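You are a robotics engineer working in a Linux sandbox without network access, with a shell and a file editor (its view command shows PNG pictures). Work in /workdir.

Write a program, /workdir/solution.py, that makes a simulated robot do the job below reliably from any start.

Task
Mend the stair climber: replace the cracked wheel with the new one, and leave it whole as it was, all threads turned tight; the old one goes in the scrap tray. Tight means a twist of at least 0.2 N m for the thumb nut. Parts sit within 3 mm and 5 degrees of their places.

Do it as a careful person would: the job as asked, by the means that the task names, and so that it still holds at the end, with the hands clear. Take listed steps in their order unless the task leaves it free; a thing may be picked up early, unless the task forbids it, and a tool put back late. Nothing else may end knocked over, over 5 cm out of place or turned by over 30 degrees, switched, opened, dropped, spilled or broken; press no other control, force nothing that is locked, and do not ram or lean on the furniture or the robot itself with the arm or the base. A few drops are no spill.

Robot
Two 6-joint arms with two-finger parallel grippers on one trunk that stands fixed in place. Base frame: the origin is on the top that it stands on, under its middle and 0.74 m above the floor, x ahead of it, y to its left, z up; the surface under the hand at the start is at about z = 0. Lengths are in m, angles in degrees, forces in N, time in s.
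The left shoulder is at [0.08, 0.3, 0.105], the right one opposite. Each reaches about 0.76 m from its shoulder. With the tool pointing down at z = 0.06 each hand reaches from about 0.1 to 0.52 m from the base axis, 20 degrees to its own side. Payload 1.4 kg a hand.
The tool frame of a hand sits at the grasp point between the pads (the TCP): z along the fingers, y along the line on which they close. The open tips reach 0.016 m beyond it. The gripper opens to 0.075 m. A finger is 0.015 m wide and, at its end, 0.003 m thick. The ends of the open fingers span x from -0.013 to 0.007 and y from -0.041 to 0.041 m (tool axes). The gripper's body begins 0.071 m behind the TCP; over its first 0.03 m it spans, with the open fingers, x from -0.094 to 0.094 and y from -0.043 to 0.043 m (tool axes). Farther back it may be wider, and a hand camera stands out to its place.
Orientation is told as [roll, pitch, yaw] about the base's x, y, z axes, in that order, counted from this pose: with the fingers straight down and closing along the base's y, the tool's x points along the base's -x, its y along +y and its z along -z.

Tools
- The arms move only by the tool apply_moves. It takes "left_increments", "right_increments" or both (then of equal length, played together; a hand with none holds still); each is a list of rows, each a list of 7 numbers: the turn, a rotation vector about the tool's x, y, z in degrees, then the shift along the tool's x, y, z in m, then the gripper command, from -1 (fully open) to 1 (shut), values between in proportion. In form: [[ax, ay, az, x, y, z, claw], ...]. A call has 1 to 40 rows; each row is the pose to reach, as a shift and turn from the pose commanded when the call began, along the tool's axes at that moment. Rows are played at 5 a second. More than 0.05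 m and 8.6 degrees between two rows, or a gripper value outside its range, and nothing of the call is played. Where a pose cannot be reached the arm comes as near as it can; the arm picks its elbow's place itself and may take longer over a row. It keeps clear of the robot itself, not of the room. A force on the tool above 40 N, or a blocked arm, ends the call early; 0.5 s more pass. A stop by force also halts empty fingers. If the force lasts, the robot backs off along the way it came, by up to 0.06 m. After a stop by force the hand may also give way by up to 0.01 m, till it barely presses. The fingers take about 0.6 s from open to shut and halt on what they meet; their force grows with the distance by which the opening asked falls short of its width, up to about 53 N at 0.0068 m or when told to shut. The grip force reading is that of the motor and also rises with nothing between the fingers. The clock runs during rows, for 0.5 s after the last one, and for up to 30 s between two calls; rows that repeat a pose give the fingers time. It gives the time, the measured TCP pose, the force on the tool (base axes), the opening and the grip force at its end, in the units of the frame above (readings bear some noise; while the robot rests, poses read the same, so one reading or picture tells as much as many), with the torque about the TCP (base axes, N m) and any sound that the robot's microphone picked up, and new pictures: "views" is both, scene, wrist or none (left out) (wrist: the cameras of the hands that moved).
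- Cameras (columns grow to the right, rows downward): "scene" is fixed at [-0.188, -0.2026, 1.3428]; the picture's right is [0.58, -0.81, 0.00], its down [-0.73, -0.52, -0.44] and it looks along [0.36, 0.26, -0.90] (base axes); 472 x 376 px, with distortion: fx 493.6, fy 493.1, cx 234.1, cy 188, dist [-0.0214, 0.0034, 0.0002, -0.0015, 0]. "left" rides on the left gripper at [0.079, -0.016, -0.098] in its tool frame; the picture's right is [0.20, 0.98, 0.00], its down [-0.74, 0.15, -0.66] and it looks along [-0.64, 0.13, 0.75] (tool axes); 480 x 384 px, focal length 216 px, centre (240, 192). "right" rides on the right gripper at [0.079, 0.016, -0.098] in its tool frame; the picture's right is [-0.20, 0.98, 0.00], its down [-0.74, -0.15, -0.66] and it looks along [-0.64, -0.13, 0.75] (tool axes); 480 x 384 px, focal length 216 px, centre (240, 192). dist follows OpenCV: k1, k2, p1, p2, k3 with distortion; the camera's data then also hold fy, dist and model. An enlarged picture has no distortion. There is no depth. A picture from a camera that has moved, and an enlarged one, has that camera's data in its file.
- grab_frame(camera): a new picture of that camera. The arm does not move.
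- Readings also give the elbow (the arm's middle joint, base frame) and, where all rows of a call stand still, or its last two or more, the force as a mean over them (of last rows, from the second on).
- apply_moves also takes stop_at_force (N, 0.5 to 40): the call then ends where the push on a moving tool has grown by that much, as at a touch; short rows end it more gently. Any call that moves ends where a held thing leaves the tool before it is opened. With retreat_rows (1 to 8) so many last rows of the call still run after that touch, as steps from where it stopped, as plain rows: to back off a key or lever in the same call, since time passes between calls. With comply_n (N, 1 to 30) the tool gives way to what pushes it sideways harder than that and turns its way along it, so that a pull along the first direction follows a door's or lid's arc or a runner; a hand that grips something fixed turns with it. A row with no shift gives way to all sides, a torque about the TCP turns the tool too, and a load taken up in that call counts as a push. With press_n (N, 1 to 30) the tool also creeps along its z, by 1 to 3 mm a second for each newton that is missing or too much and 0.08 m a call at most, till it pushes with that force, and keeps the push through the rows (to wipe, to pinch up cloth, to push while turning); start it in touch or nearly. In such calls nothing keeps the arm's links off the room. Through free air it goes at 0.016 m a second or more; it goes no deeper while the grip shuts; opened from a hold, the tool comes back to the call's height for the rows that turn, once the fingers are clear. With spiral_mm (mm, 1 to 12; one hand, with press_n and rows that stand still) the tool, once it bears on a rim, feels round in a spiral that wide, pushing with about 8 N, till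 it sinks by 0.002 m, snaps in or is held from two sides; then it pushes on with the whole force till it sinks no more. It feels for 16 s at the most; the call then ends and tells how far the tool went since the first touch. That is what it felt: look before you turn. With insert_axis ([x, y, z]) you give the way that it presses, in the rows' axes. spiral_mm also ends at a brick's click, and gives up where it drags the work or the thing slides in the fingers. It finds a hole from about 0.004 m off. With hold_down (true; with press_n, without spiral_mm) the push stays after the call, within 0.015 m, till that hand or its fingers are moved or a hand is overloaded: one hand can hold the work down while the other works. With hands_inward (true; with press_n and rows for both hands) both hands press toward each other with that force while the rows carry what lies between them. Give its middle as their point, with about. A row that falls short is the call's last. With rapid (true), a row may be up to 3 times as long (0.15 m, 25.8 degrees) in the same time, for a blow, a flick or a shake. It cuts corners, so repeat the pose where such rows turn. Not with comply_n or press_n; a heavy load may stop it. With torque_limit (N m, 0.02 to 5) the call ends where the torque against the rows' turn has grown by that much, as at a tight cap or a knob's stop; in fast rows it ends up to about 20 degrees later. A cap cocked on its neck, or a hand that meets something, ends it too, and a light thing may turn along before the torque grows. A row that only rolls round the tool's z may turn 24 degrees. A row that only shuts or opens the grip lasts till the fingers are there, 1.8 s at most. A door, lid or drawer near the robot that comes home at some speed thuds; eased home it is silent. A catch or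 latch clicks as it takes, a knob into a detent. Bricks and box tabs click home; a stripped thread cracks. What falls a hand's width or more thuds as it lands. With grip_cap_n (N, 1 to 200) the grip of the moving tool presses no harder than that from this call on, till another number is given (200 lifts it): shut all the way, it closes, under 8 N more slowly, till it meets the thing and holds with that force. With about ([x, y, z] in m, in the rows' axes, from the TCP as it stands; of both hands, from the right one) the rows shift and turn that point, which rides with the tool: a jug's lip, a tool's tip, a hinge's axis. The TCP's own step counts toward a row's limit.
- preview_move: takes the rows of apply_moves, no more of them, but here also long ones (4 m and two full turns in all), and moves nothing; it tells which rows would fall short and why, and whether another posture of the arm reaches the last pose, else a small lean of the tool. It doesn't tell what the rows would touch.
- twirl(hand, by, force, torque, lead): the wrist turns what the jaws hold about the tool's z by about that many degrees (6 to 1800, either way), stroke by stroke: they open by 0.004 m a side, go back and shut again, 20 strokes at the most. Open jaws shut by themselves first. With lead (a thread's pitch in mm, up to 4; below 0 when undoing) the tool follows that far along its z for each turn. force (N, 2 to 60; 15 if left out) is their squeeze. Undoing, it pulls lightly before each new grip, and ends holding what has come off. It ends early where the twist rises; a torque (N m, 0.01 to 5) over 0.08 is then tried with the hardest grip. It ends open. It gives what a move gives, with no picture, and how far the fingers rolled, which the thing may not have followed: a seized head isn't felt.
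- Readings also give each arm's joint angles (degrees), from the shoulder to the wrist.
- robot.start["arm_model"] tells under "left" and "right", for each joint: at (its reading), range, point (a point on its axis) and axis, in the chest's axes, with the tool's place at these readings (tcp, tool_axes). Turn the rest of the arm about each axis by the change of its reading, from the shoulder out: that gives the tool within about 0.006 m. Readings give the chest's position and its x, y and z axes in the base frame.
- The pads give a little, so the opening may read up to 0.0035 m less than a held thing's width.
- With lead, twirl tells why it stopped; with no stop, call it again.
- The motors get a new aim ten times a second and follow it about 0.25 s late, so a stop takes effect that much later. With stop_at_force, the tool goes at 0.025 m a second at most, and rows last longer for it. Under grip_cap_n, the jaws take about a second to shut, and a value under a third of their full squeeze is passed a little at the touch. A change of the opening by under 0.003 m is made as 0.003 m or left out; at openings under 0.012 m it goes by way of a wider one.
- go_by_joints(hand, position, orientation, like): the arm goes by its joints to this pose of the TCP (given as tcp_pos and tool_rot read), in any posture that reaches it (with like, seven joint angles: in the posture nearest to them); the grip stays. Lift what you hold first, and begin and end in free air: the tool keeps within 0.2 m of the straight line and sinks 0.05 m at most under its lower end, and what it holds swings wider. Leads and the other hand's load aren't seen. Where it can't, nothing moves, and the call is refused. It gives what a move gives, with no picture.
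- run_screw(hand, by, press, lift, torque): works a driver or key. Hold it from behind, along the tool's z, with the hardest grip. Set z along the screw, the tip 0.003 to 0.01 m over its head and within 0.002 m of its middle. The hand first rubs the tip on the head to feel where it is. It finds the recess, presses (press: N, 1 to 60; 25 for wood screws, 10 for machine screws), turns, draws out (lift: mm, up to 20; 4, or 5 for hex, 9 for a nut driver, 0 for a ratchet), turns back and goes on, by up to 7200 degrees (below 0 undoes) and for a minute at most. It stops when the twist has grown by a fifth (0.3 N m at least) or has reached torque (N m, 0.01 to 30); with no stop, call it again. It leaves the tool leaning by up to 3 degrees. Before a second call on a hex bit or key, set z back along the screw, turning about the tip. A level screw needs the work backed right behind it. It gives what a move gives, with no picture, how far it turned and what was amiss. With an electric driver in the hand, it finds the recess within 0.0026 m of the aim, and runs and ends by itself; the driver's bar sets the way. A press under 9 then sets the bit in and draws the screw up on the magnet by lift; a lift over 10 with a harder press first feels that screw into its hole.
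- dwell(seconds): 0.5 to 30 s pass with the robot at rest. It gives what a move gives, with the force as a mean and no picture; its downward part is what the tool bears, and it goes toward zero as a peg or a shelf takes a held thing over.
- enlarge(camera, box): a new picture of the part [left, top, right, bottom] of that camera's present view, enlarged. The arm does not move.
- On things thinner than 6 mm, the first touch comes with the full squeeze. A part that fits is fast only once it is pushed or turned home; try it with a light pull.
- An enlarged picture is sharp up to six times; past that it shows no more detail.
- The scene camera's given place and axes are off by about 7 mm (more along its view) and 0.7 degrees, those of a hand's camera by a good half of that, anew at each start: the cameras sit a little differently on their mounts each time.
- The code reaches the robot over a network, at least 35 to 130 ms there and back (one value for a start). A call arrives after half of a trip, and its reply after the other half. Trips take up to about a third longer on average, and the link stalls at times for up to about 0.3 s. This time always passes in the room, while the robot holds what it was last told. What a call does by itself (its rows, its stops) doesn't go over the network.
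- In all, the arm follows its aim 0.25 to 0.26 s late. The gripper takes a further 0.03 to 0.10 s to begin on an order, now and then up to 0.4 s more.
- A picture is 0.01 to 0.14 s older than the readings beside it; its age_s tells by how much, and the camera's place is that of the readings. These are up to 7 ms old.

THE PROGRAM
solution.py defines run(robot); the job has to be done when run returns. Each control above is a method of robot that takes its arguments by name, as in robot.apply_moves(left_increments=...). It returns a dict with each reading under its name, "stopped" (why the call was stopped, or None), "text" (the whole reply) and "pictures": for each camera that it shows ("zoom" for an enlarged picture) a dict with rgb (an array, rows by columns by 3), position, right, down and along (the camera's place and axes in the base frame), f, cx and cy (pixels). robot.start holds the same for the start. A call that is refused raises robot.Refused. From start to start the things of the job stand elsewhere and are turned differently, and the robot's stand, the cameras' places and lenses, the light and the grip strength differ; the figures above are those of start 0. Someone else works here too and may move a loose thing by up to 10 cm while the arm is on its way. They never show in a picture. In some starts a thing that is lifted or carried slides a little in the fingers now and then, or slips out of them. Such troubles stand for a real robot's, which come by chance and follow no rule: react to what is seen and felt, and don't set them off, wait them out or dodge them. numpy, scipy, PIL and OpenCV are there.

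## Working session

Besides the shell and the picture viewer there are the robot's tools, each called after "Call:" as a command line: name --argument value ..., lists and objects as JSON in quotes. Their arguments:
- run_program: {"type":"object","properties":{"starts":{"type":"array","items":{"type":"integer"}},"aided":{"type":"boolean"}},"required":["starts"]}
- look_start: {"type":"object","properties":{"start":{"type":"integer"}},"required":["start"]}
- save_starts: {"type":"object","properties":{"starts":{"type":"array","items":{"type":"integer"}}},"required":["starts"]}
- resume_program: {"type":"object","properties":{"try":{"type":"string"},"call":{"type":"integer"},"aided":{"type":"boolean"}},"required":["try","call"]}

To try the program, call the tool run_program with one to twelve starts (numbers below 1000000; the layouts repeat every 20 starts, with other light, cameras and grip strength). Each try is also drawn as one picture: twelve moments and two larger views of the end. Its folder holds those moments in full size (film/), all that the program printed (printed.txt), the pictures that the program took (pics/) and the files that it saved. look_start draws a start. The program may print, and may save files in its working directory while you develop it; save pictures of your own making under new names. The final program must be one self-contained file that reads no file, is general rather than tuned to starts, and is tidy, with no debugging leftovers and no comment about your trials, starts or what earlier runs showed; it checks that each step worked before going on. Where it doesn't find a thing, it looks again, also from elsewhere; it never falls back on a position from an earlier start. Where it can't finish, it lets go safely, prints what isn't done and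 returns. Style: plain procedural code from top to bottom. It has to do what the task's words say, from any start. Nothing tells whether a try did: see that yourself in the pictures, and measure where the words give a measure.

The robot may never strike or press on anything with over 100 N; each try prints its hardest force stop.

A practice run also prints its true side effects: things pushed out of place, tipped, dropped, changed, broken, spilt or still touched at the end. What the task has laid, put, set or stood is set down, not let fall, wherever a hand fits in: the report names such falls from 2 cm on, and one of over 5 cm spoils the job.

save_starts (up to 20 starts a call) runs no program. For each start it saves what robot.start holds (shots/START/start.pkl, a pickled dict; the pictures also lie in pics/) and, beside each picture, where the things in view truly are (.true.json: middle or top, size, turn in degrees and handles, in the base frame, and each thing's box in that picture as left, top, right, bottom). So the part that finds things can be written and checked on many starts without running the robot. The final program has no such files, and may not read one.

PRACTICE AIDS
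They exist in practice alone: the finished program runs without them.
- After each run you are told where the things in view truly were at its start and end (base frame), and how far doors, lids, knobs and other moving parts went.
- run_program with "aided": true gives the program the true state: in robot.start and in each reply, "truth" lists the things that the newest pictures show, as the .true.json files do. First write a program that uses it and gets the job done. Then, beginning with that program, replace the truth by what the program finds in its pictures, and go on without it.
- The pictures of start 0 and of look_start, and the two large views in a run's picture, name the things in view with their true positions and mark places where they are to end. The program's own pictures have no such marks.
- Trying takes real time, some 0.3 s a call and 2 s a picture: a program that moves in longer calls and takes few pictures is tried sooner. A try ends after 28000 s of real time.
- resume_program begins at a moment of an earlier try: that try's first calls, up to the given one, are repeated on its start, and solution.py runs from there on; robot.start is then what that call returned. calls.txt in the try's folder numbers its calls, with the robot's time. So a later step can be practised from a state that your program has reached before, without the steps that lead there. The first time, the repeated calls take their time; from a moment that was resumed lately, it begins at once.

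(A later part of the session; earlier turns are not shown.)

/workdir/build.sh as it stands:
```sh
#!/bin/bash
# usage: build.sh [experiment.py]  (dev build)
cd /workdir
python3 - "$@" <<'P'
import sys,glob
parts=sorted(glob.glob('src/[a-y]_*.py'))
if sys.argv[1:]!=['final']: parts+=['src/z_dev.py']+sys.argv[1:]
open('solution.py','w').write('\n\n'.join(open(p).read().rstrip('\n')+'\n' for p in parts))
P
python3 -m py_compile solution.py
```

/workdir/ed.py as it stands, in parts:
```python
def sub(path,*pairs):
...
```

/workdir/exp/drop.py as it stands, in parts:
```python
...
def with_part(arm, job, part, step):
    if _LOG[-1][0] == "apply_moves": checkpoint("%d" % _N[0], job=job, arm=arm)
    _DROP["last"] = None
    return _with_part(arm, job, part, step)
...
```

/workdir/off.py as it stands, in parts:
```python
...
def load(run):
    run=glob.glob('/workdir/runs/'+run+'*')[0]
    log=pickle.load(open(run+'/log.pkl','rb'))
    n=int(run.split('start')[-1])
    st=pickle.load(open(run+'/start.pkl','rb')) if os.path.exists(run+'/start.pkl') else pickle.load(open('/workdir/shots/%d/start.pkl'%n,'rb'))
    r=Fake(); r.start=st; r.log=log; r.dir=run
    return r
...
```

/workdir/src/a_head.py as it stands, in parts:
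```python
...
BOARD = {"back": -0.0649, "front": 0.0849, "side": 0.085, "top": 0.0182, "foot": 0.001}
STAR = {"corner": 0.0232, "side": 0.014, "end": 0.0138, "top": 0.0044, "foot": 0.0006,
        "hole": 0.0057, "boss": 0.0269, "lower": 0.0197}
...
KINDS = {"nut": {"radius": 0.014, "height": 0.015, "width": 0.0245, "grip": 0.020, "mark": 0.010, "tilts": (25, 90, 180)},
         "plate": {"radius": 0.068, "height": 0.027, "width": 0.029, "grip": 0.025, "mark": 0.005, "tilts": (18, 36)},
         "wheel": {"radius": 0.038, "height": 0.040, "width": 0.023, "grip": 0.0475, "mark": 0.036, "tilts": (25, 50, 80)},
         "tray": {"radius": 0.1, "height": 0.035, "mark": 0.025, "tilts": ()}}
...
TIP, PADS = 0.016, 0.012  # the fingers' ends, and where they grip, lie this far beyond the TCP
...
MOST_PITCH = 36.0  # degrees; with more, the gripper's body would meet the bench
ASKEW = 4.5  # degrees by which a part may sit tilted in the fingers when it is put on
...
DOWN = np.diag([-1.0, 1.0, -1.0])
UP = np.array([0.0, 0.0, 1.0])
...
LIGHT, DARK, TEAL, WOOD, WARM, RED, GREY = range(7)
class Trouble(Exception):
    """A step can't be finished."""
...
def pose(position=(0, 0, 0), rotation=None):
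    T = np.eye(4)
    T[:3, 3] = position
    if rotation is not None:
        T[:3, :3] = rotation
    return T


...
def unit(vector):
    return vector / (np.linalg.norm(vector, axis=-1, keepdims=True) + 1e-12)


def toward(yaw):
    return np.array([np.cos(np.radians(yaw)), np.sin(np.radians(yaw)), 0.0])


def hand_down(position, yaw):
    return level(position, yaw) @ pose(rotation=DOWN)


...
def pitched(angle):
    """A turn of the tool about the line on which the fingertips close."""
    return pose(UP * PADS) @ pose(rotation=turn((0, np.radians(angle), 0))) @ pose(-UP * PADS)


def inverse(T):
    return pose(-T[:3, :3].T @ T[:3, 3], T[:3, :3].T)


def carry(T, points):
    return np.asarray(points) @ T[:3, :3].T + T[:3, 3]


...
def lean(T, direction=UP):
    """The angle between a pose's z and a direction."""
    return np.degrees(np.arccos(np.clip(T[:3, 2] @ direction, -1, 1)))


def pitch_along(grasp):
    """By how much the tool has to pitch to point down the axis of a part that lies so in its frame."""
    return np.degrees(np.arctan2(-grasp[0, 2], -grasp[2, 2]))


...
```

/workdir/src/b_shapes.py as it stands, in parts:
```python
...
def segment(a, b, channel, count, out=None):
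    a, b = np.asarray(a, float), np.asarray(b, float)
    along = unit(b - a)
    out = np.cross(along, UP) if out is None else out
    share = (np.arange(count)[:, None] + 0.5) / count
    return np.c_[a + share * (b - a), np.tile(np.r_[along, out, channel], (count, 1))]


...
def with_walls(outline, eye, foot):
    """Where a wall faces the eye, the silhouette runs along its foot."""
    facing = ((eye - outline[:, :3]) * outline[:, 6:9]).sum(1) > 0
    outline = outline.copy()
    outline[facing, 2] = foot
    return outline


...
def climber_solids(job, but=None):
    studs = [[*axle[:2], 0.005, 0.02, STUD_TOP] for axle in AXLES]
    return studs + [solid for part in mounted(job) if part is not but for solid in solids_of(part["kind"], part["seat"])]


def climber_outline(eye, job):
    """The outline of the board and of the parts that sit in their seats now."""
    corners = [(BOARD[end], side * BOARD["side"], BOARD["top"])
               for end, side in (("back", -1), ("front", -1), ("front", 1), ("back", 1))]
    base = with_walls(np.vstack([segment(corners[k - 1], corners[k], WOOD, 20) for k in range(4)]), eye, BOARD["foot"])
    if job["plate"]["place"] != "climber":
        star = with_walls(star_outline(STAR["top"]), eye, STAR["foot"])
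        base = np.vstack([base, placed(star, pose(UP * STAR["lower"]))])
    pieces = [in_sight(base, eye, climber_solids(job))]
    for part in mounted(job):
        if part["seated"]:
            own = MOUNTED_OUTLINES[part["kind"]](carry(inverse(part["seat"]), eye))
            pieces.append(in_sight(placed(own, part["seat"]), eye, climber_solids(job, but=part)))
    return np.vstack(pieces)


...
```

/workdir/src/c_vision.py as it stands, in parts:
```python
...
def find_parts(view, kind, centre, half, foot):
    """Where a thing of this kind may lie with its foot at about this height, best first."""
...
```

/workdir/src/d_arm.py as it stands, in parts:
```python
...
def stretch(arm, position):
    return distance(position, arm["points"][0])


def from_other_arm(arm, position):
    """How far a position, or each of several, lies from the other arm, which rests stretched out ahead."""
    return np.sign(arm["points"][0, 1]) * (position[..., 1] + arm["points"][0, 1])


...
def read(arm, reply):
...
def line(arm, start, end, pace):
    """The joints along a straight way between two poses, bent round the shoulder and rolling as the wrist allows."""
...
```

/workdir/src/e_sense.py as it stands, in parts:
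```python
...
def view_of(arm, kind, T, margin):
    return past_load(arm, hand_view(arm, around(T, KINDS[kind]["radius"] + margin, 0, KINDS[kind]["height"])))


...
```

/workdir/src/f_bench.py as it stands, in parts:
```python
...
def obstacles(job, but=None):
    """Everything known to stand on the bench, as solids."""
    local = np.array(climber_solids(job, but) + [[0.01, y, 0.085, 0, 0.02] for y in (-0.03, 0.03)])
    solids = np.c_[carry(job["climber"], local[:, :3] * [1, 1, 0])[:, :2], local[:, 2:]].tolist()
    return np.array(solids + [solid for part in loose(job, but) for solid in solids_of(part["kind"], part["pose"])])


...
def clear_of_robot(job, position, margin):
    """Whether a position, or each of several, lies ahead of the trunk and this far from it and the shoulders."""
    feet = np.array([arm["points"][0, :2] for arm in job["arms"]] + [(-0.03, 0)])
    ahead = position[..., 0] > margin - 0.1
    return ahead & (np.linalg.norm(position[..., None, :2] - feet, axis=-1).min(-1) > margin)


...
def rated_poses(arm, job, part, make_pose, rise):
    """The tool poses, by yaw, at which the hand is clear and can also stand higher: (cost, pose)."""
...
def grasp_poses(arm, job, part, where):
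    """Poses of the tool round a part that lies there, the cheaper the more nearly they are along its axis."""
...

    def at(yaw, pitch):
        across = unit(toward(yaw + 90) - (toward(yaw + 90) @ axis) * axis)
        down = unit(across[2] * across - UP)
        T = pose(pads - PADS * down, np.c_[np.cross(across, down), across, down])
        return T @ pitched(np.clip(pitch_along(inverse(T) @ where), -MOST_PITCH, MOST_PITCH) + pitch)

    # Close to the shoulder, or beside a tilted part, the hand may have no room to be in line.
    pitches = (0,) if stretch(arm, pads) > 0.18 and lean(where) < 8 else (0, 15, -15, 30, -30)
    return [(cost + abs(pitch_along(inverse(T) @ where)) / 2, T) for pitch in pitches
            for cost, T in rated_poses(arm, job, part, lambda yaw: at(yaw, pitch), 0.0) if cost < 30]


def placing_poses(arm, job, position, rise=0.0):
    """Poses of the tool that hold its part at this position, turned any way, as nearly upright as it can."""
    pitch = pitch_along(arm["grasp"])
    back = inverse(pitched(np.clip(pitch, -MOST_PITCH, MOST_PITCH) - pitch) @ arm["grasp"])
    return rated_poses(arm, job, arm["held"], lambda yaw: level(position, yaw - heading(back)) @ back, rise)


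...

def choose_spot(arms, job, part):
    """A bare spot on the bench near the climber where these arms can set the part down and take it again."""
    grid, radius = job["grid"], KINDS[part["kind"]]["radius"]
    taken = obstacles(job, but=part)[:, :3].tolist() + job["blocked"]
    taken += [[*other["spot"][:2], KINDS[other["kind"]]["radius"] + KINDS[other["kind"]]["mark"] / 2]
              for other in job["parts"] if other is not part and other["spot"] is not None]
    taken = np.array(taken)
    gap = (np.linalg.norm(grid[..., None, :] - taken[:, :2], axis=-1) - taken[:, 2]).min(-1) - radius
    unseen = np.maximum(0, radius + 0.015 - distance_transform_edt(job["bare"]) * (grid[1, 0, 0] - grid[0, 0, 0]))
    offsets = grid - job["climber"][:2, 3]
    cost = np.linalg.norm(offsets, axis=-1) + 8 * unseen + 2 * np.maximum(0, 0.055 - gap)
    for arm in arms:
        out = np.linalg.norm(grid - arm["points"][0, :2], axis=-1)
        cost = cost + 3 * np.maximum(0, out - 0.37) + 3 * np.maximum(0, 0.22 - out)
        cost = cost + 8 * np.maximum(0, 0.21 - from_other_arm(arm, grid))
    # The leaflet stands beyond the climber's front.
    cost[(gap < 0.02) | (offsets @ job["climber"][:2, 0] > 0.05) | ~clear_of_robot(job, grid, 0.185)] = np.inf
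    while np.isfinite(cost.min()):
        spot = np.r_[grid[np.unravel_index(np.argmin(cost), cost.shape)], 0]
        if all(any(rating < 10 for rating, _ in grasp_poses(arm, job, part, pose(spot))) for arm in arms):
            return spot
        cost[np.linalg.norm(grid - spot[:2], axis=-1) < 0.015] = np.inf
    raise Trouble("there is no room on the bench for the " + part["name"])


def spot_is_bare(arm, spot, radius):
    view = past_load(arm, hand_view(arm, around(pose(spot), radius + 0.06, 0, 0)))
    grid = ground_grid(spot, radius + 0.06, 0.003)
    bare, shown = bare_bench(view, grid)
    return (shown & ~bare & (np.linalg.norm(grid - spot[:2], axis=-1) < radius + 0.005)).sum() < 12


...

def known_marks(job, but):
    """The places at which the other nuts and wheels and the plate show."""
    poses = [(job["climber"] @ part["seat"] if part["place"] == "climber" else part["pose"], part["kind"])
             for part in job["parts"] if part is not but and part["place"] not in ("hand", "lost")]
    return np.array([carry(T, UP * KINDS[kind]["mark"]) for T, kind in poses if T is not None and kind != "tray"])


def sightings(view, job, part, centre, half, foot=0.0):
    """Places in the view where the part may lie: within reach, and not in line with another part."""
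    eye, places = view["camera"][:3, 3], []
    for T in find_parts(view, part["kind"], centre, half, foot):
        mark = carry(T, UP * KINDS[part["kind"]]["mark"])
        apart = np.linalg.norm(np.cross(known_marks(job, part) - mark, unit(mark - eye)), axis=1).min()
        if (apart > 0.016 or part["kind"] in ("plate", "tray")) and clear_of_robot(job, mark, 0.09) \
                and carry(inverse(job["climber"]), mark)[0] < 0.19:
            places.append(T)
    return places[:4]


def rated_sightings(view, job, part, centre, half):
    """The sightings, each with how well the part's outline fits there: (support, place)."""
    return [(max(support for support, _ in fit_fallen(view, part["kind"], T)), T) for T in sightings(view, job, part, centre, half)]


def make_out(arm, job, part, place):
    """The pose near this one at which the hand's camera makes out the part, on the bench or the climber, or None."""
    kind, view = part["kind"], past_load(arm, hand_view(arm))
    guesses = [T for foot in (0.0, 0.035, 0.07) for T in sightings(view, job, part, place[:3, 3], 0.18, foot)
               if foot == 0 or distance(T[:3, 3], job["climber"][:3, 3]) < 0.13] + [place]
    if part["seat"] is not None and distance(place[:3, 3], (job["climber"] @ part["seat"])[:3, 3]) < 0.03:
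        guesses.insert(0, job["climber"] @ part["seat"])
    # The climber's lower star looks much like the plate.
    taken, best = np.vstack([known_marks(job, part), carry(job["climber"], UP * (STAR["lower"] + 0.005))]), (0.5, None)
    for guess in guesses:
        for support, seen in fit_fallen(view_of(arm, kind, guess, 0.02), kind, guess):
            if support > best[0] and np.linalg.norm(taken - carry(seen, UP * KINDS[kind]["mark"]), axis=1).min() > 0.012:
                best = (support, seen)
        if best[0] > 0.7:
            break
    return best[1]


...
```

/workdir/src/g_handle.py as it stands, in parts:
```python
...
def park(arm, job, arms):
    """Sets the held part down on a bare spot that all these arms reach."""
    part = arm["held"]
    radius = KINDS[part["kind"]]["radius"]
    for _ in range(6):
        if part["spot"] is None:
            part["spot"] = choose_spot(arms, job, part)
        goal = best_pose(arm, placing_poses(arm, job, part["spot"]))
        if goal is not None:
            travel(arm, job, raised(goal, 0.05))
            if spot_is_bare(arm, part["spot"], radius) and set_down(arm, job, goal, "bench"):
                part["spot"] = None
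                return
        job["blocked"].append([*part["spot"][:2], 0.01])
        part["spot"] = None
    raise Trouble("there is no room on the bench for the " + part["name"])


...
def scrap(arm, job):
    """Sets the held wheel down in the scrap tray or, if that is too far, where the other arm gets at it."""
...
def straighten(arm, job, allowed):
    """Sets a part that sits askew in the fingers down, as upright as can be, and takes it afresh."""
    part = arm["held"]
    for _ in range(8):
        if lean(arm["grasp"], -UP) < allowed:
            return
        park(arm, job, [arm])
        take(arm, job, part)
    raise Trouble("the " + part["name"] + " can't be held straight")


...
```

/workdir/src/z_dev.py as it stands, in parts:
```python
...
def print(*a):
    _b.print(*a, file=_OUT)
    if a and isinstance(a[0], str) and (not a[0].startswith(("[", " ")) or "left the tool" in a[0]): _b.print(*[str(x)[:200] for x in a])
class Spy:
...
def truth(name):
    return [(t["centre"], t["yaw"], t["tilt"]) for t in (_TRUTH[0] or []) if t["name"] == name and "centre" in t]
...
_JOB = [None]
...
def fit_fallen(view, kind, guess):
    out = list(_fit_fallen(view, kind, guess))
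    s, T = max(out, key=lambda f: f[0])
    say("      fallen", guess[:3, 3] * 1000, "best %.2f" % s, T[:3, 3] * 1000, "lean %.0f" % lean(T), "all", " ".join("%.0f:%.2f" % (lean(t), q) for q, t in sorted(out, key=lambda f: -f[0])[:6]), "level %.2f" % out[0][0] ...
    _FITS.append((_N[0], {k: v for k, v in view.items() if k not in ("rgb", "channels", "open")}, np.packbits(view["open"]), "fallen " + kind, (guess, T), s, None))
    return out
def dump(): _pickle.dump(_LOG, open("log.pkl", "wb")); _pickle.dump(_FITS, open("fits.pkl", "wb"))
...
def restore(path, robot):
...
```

View /workdir/o.png

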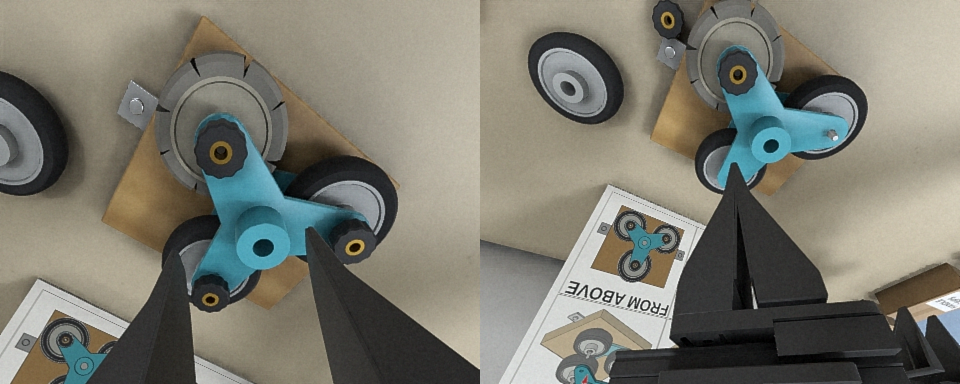

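```bash
cd /workdir && cp -r src src_036 && cat > t.py <<'E'
from ed import sub
sub('src/b_shapes.py',
('''def climber_outline(eye, job):
    """The outline of the board and of the parts that sit in their seats now."""
    corners = [(BOARD[end], side * BOARD["side"], BOARD["top"])
               for end, side in (("back", -1), ("front", -1), ("front", 1), ("back", 1))]
    base = with_walls(np.vstack([segment(corners[k - 1], corners[k], WOOD, 20) for k in range(4)]), eye, BOARD["foot"])
''','''def board_outline():
    corners = [(BOARD[end], side * BOARD["side"], BOARD["top"])
               for end, side in (("back", -1), ("front", -1), ("front", 1), ("back", 1))]
    return np.vstack([segment(corners[k - 1], corners[k], WOOD, 20) for k in range(4)])


def board_solids():
    """The board under the climber, with the bolt at each side that fixes it to the bench."""
    middle = (BOARD["back"] + BOARD["front"]) / 2
    rim = [[*(row[:2] - 0.008 * row[6:8]), 0.009, 0, BOARD["top"]] for row in board_outline()]
    return rim + [[middle, 0, 0.075, 0, 0.025]] + [[middle, side * 0.097, 0.007, 0, 0.008] for side in (-1, 1)]


def climber_outline(eye, job):
    """The outline of the board and of the parts that sit in their seats now."""
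    base = with_walls(board_outline(), eye, BOARD["foot"])
'''))
sub('src/f_bench.py',
('''climber_solids(job, but) + [[0.01, y, 0.085, 0, 0.02] for y in (-0.03, 0.03)])''','''climber_solids(job, but) + board_solids())'''),
(('''    def at(yaw, pitch):''','''def placing_poses('''),'''    def at(yaw, pitch):
        across = unit(toward(yaw + 90) - (toward(yaw + 90) @ axis) * axis)
        down = unit(across[2] * across - UP)
        T = pose(pads - PADS * down, np.c_[np.cross(across, down), across, down])
        return T @ pitched(np.clip(pitch_along(inverse(T) @ where), -MOST_PITCH, MOST_PITCH) if pitch is None else pitch)

    def rated(pitch):
        return [(cost + abs(pitch_along(inverse(T) @ where)) / 2, T)
                for cost, T in rated_poses(arm, job, part, lambda yaw: at(yaw, pitch), 0.0) if cost < 30]

    in_line = rated(None)
    if in_line and stretch(arm, pads) > 0.18 and lean(where) < 8:
        return in_line
    # Close to the shoulder or to other things, or beside a tilted part, the hand may have no room to be in line.
    return in_line + [entry for pitch in (0, 15, -15, 28, -28, MOST_PITCH, -MOST_PITCH) for entry in rated(pitch)]


'''),
(('''def choose_spot(arms, job, part):''','''def spot_is_bare('''),'''def has_room(arm, job, part, spot):
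    """Whether the hand can work at a spot; to right an overturned part it has to lean both ways there."""
    overturned = arm["held"] is part and lean(arm["grasp"], -UP) > 2 * MOST_PITCH
    point = spot + UP * KINDS[part["kind"]]["grip"]
    for pitch in (0, MOST_PITCH, -MOST_PITCH) if overturned else (0,):
        rated = rated_poses(arm, job, part, lambda yaw: hand_down(point, yaw) @ pitched(pitch), 0.0)
        if not any(cost < (7 if pitch else 10) for cost, _ in rated):
            return False
    return True


def choose_spot(arms, job, part):
    """A bare spot on the bench near the climber where these arms can set the part down and take it again."""
    grid, radius = job["grid"], KINDS[part["kind"]]["radius"]
    taken = obstacles(job, but=part)[:, :3].tolist() + job["blocked"]
    taken += [[*other["spot"][:2], KINDS[other["kind"]]["radius"] + 0.008]
              for other in job["parts"] if other is not part and other["spot"] is not None]
    taken = np.array(taken + [[*carry(job["climber"], (0.01, y, 0))[:2], 0.085] for y in (-0.03, 0.03)])
    gap = (np.linalg.norm(grid[..., None, :] - taken[:, :2], axis=-1) - taken[:, 2]).min(-1) - radius
    unseen = np.maximum(0, radius + 0.015 - distance_transform_edt(job["bare"]) * (grid[1, 0, 0] - grid[0, 0, 0]))
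    offsets = grid - job["climber"][:2, 3]
    cost = np.linalg.norm(offsets, axis=-1) + 8 * unseen + 2 * np.maximum(0, 0.055 - gap)
    for arm in arms:
        out = np.linalg.norm(grid - arm["points"][0, :2], axis=-1)
        cost = cost + 3 * np.maximum(0, out - 0.37) + 3 * np.maximum(0, 0.22 - out)
        cost = cost + 8 * np.maximum(0, 0.21 - from_other_arm(arm, grid))
    # The leaflet stands beyond the climber's front.
    cost[(gap < 0.02) | (offsets @ job["climber"][:2, 0] > 0.05) | ~clear_of_robot(job, grid, 0.185)] = np.inf
    while np.isfinite(cost.min()):
        spot = np.r_[grid[np.unravel_index(np.argmin(cost), cost.shape)], 0]
        if all(has_room(arm, job, part, spot) for arm in arms):
            return spot
        cost[np.linalg.norm(grid - spot[:2], axis=-1) < 0.015] = np.inf
    raise Trouble("there is no room on the bench for the " + part["name"])


'''),
(('''def known_marks(job, but):''','''def rated_sightings('''),'''def known_marks(job, but):
    """The places at which the other nuts and wheels and the plate show, and how near to each this part can lie."""
    marks, gaps = [], []
    for part in job["parts"]:
        T = job["climber"] @ part["seat"] if part["place"] == "climber" else part["pose"]
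        if part is not but and part["place"] not in ("hand", "lost") and T is not None and part["kind"] != "tray":
            marks.append(carry(T, UP * KINDS[part["kind"]]["mark"]))
            gaps.append(1.2 * KINDS[part["kind"]]["radius"] if part["kind"] == but["kind"] else 0.012)
    return np.array(marks), np.array(gaps)


def sightings(view, job, part, centre, half, foot=0.0):
    """Places in the view where the part may lie: within reach, and not in line with another part."""
    eye, (marks, gaps), places = view["camera"][:3, 3], known_marks(job, part), []
    for T in find_parts(view, part["kind"], centre, half, foot):
        mark = carry(T, UP * KINDS[part["kind"]]["mark"])
        apart = np.linalg.norm(np.cross(marks - mark, unit(mark - eye)), axis=1) > np.maximum(0.016, 0.7 * gaps)
        if (apart.all() or part["kind"] in ("plate", "tray")) and clear_of_robot(job, mark, 0.09) \\
                and carry(inverse(job["climber"]), mark)[0] < 0.19:
            places.append(T)
    return places[:4]


'''),
('''(job["climber"] @ part["seat"])[:3, 3]) < 0.03:''','''(job["climber"] @ part["seat"])[:3, 3]) < 0.12:'''),
(('''    # The climber's lower star looks much like the plate.''','''        if best[0] > 0.7:'''),'''    # The climber's lower star looks much like the plate.
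    (marks, gaps), star, best = known_marks(job, part), carry(job["climber"], UP * (STAR["lower"] + 0.005)), (0.5, None)
    for guess in guesses:
        for support, seen in fit_fallen(view_of(arm, kind, guess, 0.02), kind, guess):
            mark = carry(seen, UP * KINDS[kind]["mark"])
            if support > best[0] and (np.linalg.norm(marks - mark, axis=1) > gaps).all() and np.linalg.norm(star - mark) > 0.012:
                best = (support, seen)
'''))
sub('src/g_handle.py',
('''            return
        park(arm, job, [arm])
''','''            return
        part["spot"] = None
        park(arm, job, [arm])
'''))
E
python3 t.py; ls runs/036_start{161,175,167,113}/ck_s*; cat > t.py <<'E'
from off import *
import time
for run,ck,p in (('036_start161','s98',(0.292,-0.224)),('036_start175','s101',(0.199,-0.08)),('036_start167','s121',(0.250,-0.194))):
    n,st=pickle.load(open('runs/%s/ck_%s.pkl'%(run,ck),'rb')); job,arm,part=st['job'],st['arm'],st['part']
    for flip in (0,1):
        where=pose((*p,0)) if not flip else pose((*p,0.015),DOWN)
        print(run,flip,[(round(c,1),round(lean(T,-UP))) for c,T in sorted(grasp_poses(arm,job,part,where),key=lambda e:e[0])[:4]])
    arm['held']=part; arm['grasp']=pitched(20)@pose((0,0,0.005)); part['place']='hand'; t=time.time()
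    s=choose_spot([arm],job,part); print('  spot',s,'%.1f s'%(time.time()-t),[(round(c,1),round(lean(T,-UP))) for c,T in sorted(placing_poses(arm,job,s),key=lambda e:e[0])[:2]],[(round(c,1),round(lean(T,-UP))) for c,T in sorted(grasp_poses(arm,job,part,pose(s+UP*0.015,DOWN)),key=lambda e:e[0])[:2]])
E
python3 t.py
```

```text
runs/036_start113/ck_s193.pkl
runs/036_start161/ck_s126.pkl
runs/036_start161/ck_s154.pkl
runs/036_start161/ck_s175.pkl
runs/036_start161/ck_s197.pkl
runs/036_start161/ck_s221.pkl
runs/036_start161/ck_s249.pkl
runs/036_start161/ck_s278.pkl
runs/036_start161/ck_s301.pkl
runs/036_start161/ck_s98.pkl
runs/036_start167/ck_s121.pkl
runs/036_start167/ck_s58.pkl
runs/036_start175/ck_s101.pkl
runs/036_start175/ck_s129.pkl
runs/036_start175/ck_s168.pkl
runs/036_start175/ck_s189.pkl
runs/036_start175/ck_s216.pkl
runs/036_start175/ck_s244.pkl
runs/036_start175/ck_s271.pkl
runs/036_start175/ck_s298.pkl
runs/036_start175/ck_s325.pkl
036_start161 0 [(np.float64(0.8), 0), (np.float64(6.3), 0), (np.float64(6.5), 0), (np.float64(9.0), 0)]
036_start161 1 [(np.float64(76.3), 28), (np.float64(76.5), 28), (np.float64(76.8), 28), (np.float64(78.3), 36)]
  spot [0.31 0.07 0.  ] 3.2 s [(np.float64(0.8), 36), (np.float64(16.9), 30)] [(np.float64(72.8), 36), (np.float64(72.8), 36)]
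036_start175 0 [(np.float64(3.5), 0), (np.float64(9.3), 0), (np.float64(9.8), 0)]
036_start175 1 [(np.float64(84.3), 36), (np.float64(84.3), 36), (np.float64(86.0), 15), (np.float64(88.2), 34)]
  spot [ 0.3  -0.26  0.  ] 0.4 s [(np.float64(5.6), 33)] [(np.float64(72.0), 36), (np.float64(72.0), 36)]
036_start167 0 [(np.float64(26.5), 28)]
036_start167 1 [(np.float64(88.5), 28)]
  spot [ 0.16 -0.05  0.  ] 0.2 s [(np.float64(6.3), 36)] [(np.float64(78.0), 36), (np.float64(78.0), 36)]
```

```bash
cd /workdir && cat > exp/x.py <<'E'
CKS = ["036_start161/ck_s98", "036_start175/ck_s101", "036_start167/ck_s121", "036_start113/ck_s193"]
def run(robot):
    robot = Spy(robot)
    def gap(c):
        arm = _pickle.load(open("/workdir/runs/%s.pkl" % c, "rb"))[1]["arm"]; k = arm["side"] + "_tcp_pos"
        return np.linalg.norm(np.subtract(arm["reply"][k], robot.start[k]))
    st = restore("/workdir/runs/%s.pkl" % min(CKS, key=gap), robot); job, arm, part = st["job"], st["arm"], st["part"]; _JOB[0] = job
    read(arm, robot.start); arm["aim"] = arm["q"]; assert arm["opening"] < 0.01
    try:
        if part["kind"] == "nut":
            with_part(arm, job, part, lambda: (straighten(arm, job, ASKEW), park(arm, job, [arm])))
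        else:
            with_part(arm, job, part, lambda: scrap(arm, job))
        print("done", part["place"], lean(part["pose"]), [t for t in truth("thumb nut")])
    except Trouble as t: print("Stopped:", t)
    finally:
        dump()
E
./build.sh exp/x.py
```

```text
(no output)
```

Call:
resume_program --try "036_start161" --call 98 --aided true

```text
start 161: the program ran to its end; ended at 363 s after 88 calls; force stops 0; side effects: none; picture: runs/037_start161/film.png
truly, at the start (base frame, m): wheel middle [0.197, -0.24, 0.02], turned -98.0 degrees; wheel middle [0.339, -0.09, 0.045], turned -90.0 degrees; wheel middle [0.258, -0.043, 0.045], turned -90.0 degrees; star plate middle [0.298, -0.09, 0.08], turned -90.0 degrees; thumb nut middle [0.339, -0.09, 0.078], turned -90.0 degrees; thumb nut middle [0.258, -0.043, 0.078], turned -90.0 degrees; thumb nut middle [0.258, -0.137, 0.078], turned -90.0 degrees; cracked wheel middle [0.258, -0.137, 0.045], turned -90.0 degrees; stock carton middle [0.425, 0.475, 0.025], turned -91.0 degrees; scrap tray middle [0.28, -0.425, 0.018], turned -90.0 degrees; stock carton middle [0.235, 0.475, 0.025], turned -89.0 degrees; stock carton middle [0.615, 0.475, 0.025], turned -89.0 degrees; leaflet middle [0.57, -0.043, 0.133], turned -96.0 degrees; stock carton middle [0.425, -0.655, 0.025], turned -89.0 degrees; stock carton middle [0.235, -0.655, 0.025], turned -91.0 degrees; stock carton middle [0.615, -0.655, 0.025], turned -91.0 degrees
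truly, at the end (base frame, m): wheel middle [0.197, -0.24, 0.02], turned -98.0 degrees; wheel middle [0.339, -0.09, 0.045], turned -90.0 degrees; wheel middle [0.258, -0.043, 0.045], turned -90.0 degrees; star plate middle [0.298, -0.09, 0.08], turned -90.0 degrees; thumb nut middle [0.143, -0.102, 0.008], turned -36.0 degrees; thumb nut middle [0.313, -0.288, 0.008], turned -168.0 degrees; thumb nut middle [0.258, -0.137, 0.078], turned -90.0 degrees; cracked wheel middle [0.258, -0.137, 0.045], turned -90.0 degrees; scrap tray top [0.28, -0.425, 0.004], turned -90.0 degrees; scrap tray middle [0.28, -0.425, 0.018], turned -90.0 degrees; stock carton middle [0.425, 0.475, 0.025], turned -91.0 degrees; stock carton middle [0.235, 0.475, 0.025], turned -89.0 degrees; stock carton middle [0.615, 0.475, 0.025], turned -89.0 degrees; leaflet middle [0.57, -0.043, 0.133], turned -96.0 degrees; stock carton middle [0.235, -0.655, 0.025], turned -91.0 degrees; stock carton middle [0.425, -0.655, 0.025], turned -89.0 degrees
done bench 0.5281325027552977 [([0.143, -0.102, 0.008], -36.0, 0), ([0.313, -0.288, 0.008], -168.0, 0), ([0.258, -0.137, 0.078], -90.0, 0)]
```

Call:
resume_program --try "036_start175" --call 101 --aided true

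```text
start 175: the program ran to its end; ended at 326 s after 110 calls; force stops 0; side effects: none; picture: runs/038_start175/film.png
truly, at the start (base frame, m): wheel middle [0.127, -0.159, 0.02], turned -58.0 degrees; wheel middle [0.389, -0.09, 0.045], turned -90.0 degrees; wheel middle [0.308, -0.043, 0.045], turned -90.0 degrees; star plate middle [0.348, -0.09, 0.08], turned -90.0 degrees; thumb nut middle [0.389, -0.09, 0.078], turned -90.0 degrees; thumb nut middle [0.308, -0.043, 0.078], turned -90.0 degrees; thumb nut middle [0.308, -0.137, 0.078], turned -90.0 degrees; cracked wheel middle [0.308, -0.137, 0.045], turned -90.0 degrees; scrap tray top [0.33, -0.425, 0.004], turned -90.0 degrees; scrap tray middle [0.33, -0.425, 0.018], turned -90.0 degrees; stock carton middle [0.475, 0.475, 0.025], turned -91.0 degrees; stock carton middle [0.285, 0.475, 0.025], turned -89.0 degrees; leaflet middle [0.629, -0.105, 0.133], turned -87.0 degrees; stock carton middle [0.665, 0.475, 0.025], turned -89.0 degrees; stock carton middle [0.475, -0.655, 0.025], turned -89.0 degrees; stock carton middle [0.285, -0.655, 0.025], turned -91.0 degrees
truly, at the end (base frame, m): wheel middle [0.127, -0.159, 0.02], turned -58.0 degrees; wheel middle [0.389, -0.09, 0.045], turned -90.0 degrees; wheel middle [0.308, -0.043, 0.045], turned -90.0 degrees; star plate middle [0.348, -0.09, 0.08], turned -90.0 degrees; thumb nut middle [0.201, -0.117, 0.008], turned -124.0 degrees; thumb nut middle [0.275, -0.255, 0.008], turned -154.0 degrees; thumb nut middle [0.308, -0.137, 0.078], turned -90.0 degrees; cracked wheel middle [0.308, -0.137, 0.045], turned -90.0 degrees; scrap tray top [0.33, -0.425, 0.004], turned -90.0 degrees; scrap tray middle [0.33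, -0.425, 0.018], turned -90.0 degrees; stock carton middle [0.475, 0.475, 0.025], turned -91.0 degrees; stock carton middle [0.285, 0.475, 0.025], turned -89.0 degrees; stock carton middle [0.665, 0.475, 0.025], turned -89.0 degrees; stock carton middle [0.285, -0.655, 0.025], turned -91.0 degrees; leaflet middle [0.629, -0.105, 0.133], turned -87.0 degrees
Stopped: the nut can't be gripped
```

Call:
resume_program --try "036_start167" --call 121 --aided true

```text
start 167: the program ran to its end; ended at 285 s after 26 calls; force stops 0; side effects: none; picture: runs/039_start167/film.png
truly, at the start (base frame, m): wheel middle [0.346, -0.249, 0.02], turned -6.0 degrees; wheel middle [0.339, -0.09, 0.045], turned -90.0 degrees; wheel middle [0.258, -0.043, 0.045], turned -90.0 degrees; star plate middle [0.298, -0.09, 0.08], turned -90.0 degrees; thumb nut middle [0.339, -0.09, 0.078], turned -90.0 degrees; thumb nut middle [0.258, -0.043, 0.078], turned -90.0 degrees; thumb nut middle [0.258, -0.137, 0.078], turned -90.0 degrees; cracked wheel middle [0.258, -0.137, 0.045], turned -90.0 degrees; scrap tray top [0.28, -0.425, 0.004], turned -90.0 degrees; stock carton middle [0.425, 0.475, 0.025], turned -91.0 degrees; scrap tray middle [0.28, -0.425, 0.018], turned -90.0 degrees; stock carton middle [0.235, 0.475, 0.025], turned -89.0 degrees; stock carton middle [0.615, 0.475, 0.025], turned -89.0 degrees; leaflet middle [0.581, 0.001, 0.133], turned -94.0 degrees; stock carton middle [0.425, -0.655, 0.025], turned -89.0 degrees; stock carton middle [0.235, -0.655, 0.025], turned -91.0 degrees
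truly, at the end (base frame, m): wheel middle [0.346, -0.249, 0.02], turned -6.0 degrees; wheel middle [0.339, -0.09, 0.045], turned -90.0 degrees; wheel middle [0.258, -0.043, 0.045], turned -90.0 degrees; star plate middle [0.298, -0.09, 0.08], turned -90.0 degrees; thumb nut middle [0.15, -0.087, 0.008], turned -161.0 degrees; thumb nut middle [0.263, -0.196, 0.008], turned -98.0 degrees; thumb nut middle [0.258, -0.137, 0.078], turned -90.0 degrees; cracked wheel middle [0.258, -0.137, 0.045], turned -90.0 degrees; stock carton middle [0.425, 0.475, 0.025], turned -91.0 degrees; scrap tray middle [0.28, -0.425, 0.018], turned -90.0 degrees; stock carton middle [0.235, 0.475, 0.025], turned -89.0 degrees; stock carton middle [0.615, 0.475, 0.025], turned -89.0 degrees; leaflet middle [0.581, 0.001, 0.133], turned -94.0 degrees; stock carton middle [0.235, -0.655, 0.025], turned -91.0 degrees
Stopped: the nut can't be found within reach
```

Call:
resume_program --try "036_start113" --call 193 --aided true

```text
start 113: the program ran to its end; ended at 447 s after 27 calls; force stops 0; side effects: none; picture: runs/040_start113/film.png
truly, at the start (base frame, m): wheel middle [0.396, -0.007, 0.02], turned -1.0 degrees; wheel middle [0.268, 0.07, 0.045], turned -45.0 degrees; wheel middle [0.178, 0.046, 0.045], turned -45.0 degrees; star plate middle [0.239, 0.041, 0.08], turned -45.0 degrees; thumb nut middle [0.268, 0.07, 0.078], turned -45.0 degrees; thumb nut middle [0.178, 0.046, 0.078], turned -45.0 degrees; thumb nut middle [0.244, -0.02, 0.078], turned -45.0 degrees; cracked wheel middle [0.244, -0.02, 0.045], turned -45.0 degrees; scrap tray top [0.463, -0.209, 0.004], turned -45.0 degrees; scrap tray middle [0.463, -0.209, 0.018],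 turned -45.0 degrees; stock carton middle [0.594, -0.403, 0.025], turned -46.0 degrees; stock carton middle [0.064, 0.665, 0.025], turned -44.0 degrees; stock carton middle [0.728, -0.269, 0.025], turned -44.0 degrees; leaflet middle [0.481, 0.177, 0.133], turned -50.0 degrees
truly, at the end (base frame, m): wheel middle [0.396, -0.007, 0.02], turned -1.0 degrees; wheel middle [0.268, 0.07, 0.045], turned -45.0 degrees; wheel middle [0.178, 0.046, 0.045], turned -45.0 degrees; star plate middle [0.13, -0.081, 0.014], turned -68.0 degrees; thumb nut middle [0.113, 0.128, 0.008], turned -128.0 degrees; thumb nut middle [0.23, -0.1, 0.008], turned -41.0 degrees; thumb nut middle [0.328, -0.075, 0.008], turned -18.0 degrees; cracked wheel middle [0.458, -0.212, 0.024], turned -84.0 degrees; scrap tray top [0.463, -0.209, 0.004], turned -45.0 degrees; scrap tray middle [0.463, -0.209, 0.018], turned -45.0 degrees; stock carton middle [0.594, -0.403, 0.025], turned -46.0 degrees; stock carton middle [0.728, -0.269, 0.025], turned -44.0 degrees; stock carton middle [0.064, 0.665, 0.025], turned -44.0 degrees; leaflet middle [0.481, 0.177, 0.133], turned -50.0 degrees; stock carton middle [0.863, -0.134, 0.025], turned -46.0 degrees
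done tray 0.9573534185678518 [([0.113, 0.128, 0.008], -128.0, 0), ([0.23, -0.1, 0.008], -41.0, 0), ([0.328, -0.075, 0.008], -18.0, 0)]
```

```bash
cd /workdir && grep -v " fit \|fallen\|every row\|settle" runs/038_start175/log.txt | sed 's/ w [0-9.]* F/ F/; s/Mz [-0-9.]*//' | cut -c1-175 | tail -42 | head -30; echo; grep -v " fit \|every row" runs/039_start167/log.txt | cut -c1-200 | head -12
```

```text
   [174 apply_moves] right hand out of reach, approached as far as the arm can: row 1 (row 1: the arm would meet the robot's body; short by 0.03 m and 1.0 degrees) | right joi
   [175 apply_moves] right hand out of reach, approached as far as the arm can: row 1 (row 1: the arm would meet the robot's body; short by 0.029 m and 1.0 degrees) | right jo
[176 t404]   see nut True | tcp [ 261.29 -261.4   115.29] yaw 11.6 lean 35.6 F [0.3, 0.0, 0.5]  
   [177 apply_moves] right hand out of reach, approached as far as the arm can: row 1 (row 1: the arm would meet the robot's body; short by 0.034 m and 0.0 degrees) | right jo
   [178 apply_moves] right hand out of reach, approached as far as the arm can: row 1 (row 1: the arm would meet the robot's body; short by 0.034 m and 0.0 degrees) | right jo
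[179 t407]   see nut True | tcp [ 261.19 -261.4   115.19] yaw 11.6 lean 35.6 F [-0.5, 0.6, 0.7]  
   [180 apply_moves] right hand out of reach, approached as far as the arm can: row 1 (row 1: the arm would meet the robot's body; short by 0.035 m and 0.0 degrees) | right jo
   [181 apply_moves] right hand out of reach, approached as far as the arm can: row 1 (row 1: the arm would meet the robot's body; short by 0.036 m and 0.0 degrees) | right jo
[182 t411]   see nut True | tcp [ 261.19 -261.41  115.19] yaw 11.7 lean 35.6 F [0.0, 0.1, 1.0]  
   [183 apply_moves] right hand out of reach, approached as far as the arm can: row 1 (row 1: the arm would meet the robot's body; short by 0.034 m and 0.0 degrees) | right jo
   [184 apply_moves] right hand out of reach, approached as far as the arm can: row 1 (row 1: the arm would meet the robot's body; short by 0.033 m and 0.0 degrees) | right jo
[185 t414]   see nut True | tcp [ 261.19 -261.3   115.09] yaw 11.7 lean 35.6 F [0.0, -0.2, 1.6]  
   [186 apply_moves] right hand out of reach, approached as far as the arm can: row 1 (row 1: the arm would meet the robot's body; short by 0.035 m and 0.0 degrees) | right jo
   [187 apply_moves] right hand out of reach, approached as far as the arm can: row 1 (row 1: the arm would meet the robot's body; short by 0.033 m and 0.0 degrees) | right jo
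[188 t417]   see nut True | tcp [ 261.19 -261.19  114.99] yaw 11.7 lean 35.6 F [0.6, -0.5, 0.6]  
   [189 apply_moves] right hand out of reach, approached as far as the arm can: row 1 (row 1: the arm would meet the robot's body; short by 0.035 m and 0.0 degrees) | right jo
   [190 apply_moves] right hand out of reach, approached as far as the arm can: row 1 (row 1: the arm would meet the robot's body; short by 0.035 m and 0.0 degrees) | right jo
[191 t420]   see nut True | tcp [ 261.19 -261.08  114.99] yaw 11.7 lean 35.6 F [-0.9, 0.1, 0.2]  
[191 t420]   straddle nut False | tcp [ 261.19 -261.08  114.99] yaw 11.7 lean 35.6 F [-0.9, 0.1, 0.2]  
   [192 apply_moves] right hand out of reach, approached as far as the arm can: row 3 (row 3: the arm would meet the robot's body; short by 0.01 m and 2.0 degrees) | right joi
[192 t422]   travel   | tcp [ 261.09 -261.09  114.89] yaw 11.8 lean 35.6 F [-0.1, -0.7, 1.0]  
[193 t423]   see nut True | tcp [ 261.09 -261.09  114.89] yaw 11.8 lean 35.6 F [-0.1, -0.7, 1.0]  
   [194 apply_moves] right hand out of reach, approached as far as the arm can: row 1 (row 1: the arm would meet the robot's body; short by 0.034 m and 0.0 degrees) | right jo
   [195 apply_moves] right hand out of reach, approached as far as the arm can: row 1 (row 1: the arm would meet the robot's body; short by 0.034 m and 0.0 degrees) | right jo
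[196 t426]   see nut True | tcp [ 261.09 -261.09  114.79] yaw 11.8 lean 35.6 F [-0.3, -1.5, 0.7]  
   [197 apply_moves] right hand out of reach, approached as far as the arm can: row 1 (row 1: the arm would meet the robot's body; short by 0.03 m and 1.0 degrees) | right joi
   [198 apply_moves] right hand out of reach, approached as far as the arm can: row 1 (row 1: the arm would meet the robot's body; short by 0.029 m and 1.0 degrees) | right jo
[199 t428]   see nut True | tcp [ 261.09 -260.98  114.79] yaw 11.8 lean 35.6 F [0.2, -0.3, 1.2]  
   [200 apply_moves] right hand out of reach, approached as far as the arm can: row 1 (row 1: the arm would meet the robot's body; short by 0.034 m and 0.0 degrees) | right jo
   [201 apply_moves] right hand out of reach, approached as far as the arm can: row 1 (row 1: the arm would meet the robot's body; short by 0.035 m and 0.0 degrees) | right jo

[121 t245] >> take nut
[121 t245] >> search nut
[122 t246]   travel   | tcp [ 250.4  -216.92  145.87] yaw 22.2 lean 0.7 w 0.0 F [-2.1, -0.9, -2.3] Mz -0.02 
[124 t248]       fallen [ 253.87 -195.6     0.  ] best 0.91 [ 253.08 -195.71    1.83] lean 0 all 0:0.91 1:0.86 0:0.85 0:0.85 1:0.84 0:0.84 level 0.91
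[124 t248]   make_out nut [ 253.12 -195.69    9.33] lean 0 
[125 t249]   see new wheel True | tcp [ 250.4  -216.92  145.87] yaw 22.2 lean 0.7 w 0.0 F [-2.1, -0.9, -2.3] Mz -0.02 
[127 t253]   travel   | tcp [ 244.35 -216.85   40.77] yaw 88.5 lean 26.9 w 42.2 F [0.7, 0.1, 2.0] Mz -0.03 
[128 t254]   see nut False | tcp [ 244.35 -216.85   40.77] yaw 88.5 lean 26.9 w 42.2 F [0.7, 0.1, 2.0] Mz -0.03 
[129 t255]       fallen [ 295.97 -240.9     0.  ] best 0.47 [ 316.35 -242.53   16.16] lean 92 all 92:0.47 88:0.28 89:0.27 93:0.26 32:0.23 32:0.23 level 0.12
[129 t255]       fallen [ 255.32 -134.85    0.  ] best 0.62 [ 254.36 -139.37    9.29] lean 87 all 87:0.62 92:0.60 88:0.60 92:0.53 0:0.38 31:0.36 level 0.38
[129 t256]       fallen [ 381.32 -268.85    0.  ] best 0.42 [ 381.83 -256.61    0.48] lean 87 all 87:0.42 94:0.24 95:0.15 87:0.15 85:0.13 91:0.12 level 0.11
[129 t256]       fallen [ 385.32 -124.85    0.  ] best 0.22 [ 369.59 -121.7     8.59] lean 93 all 93:0.22 0:0.17 26:0.12 180:0.12 180:0.12 180:0.12 level 0.17
```

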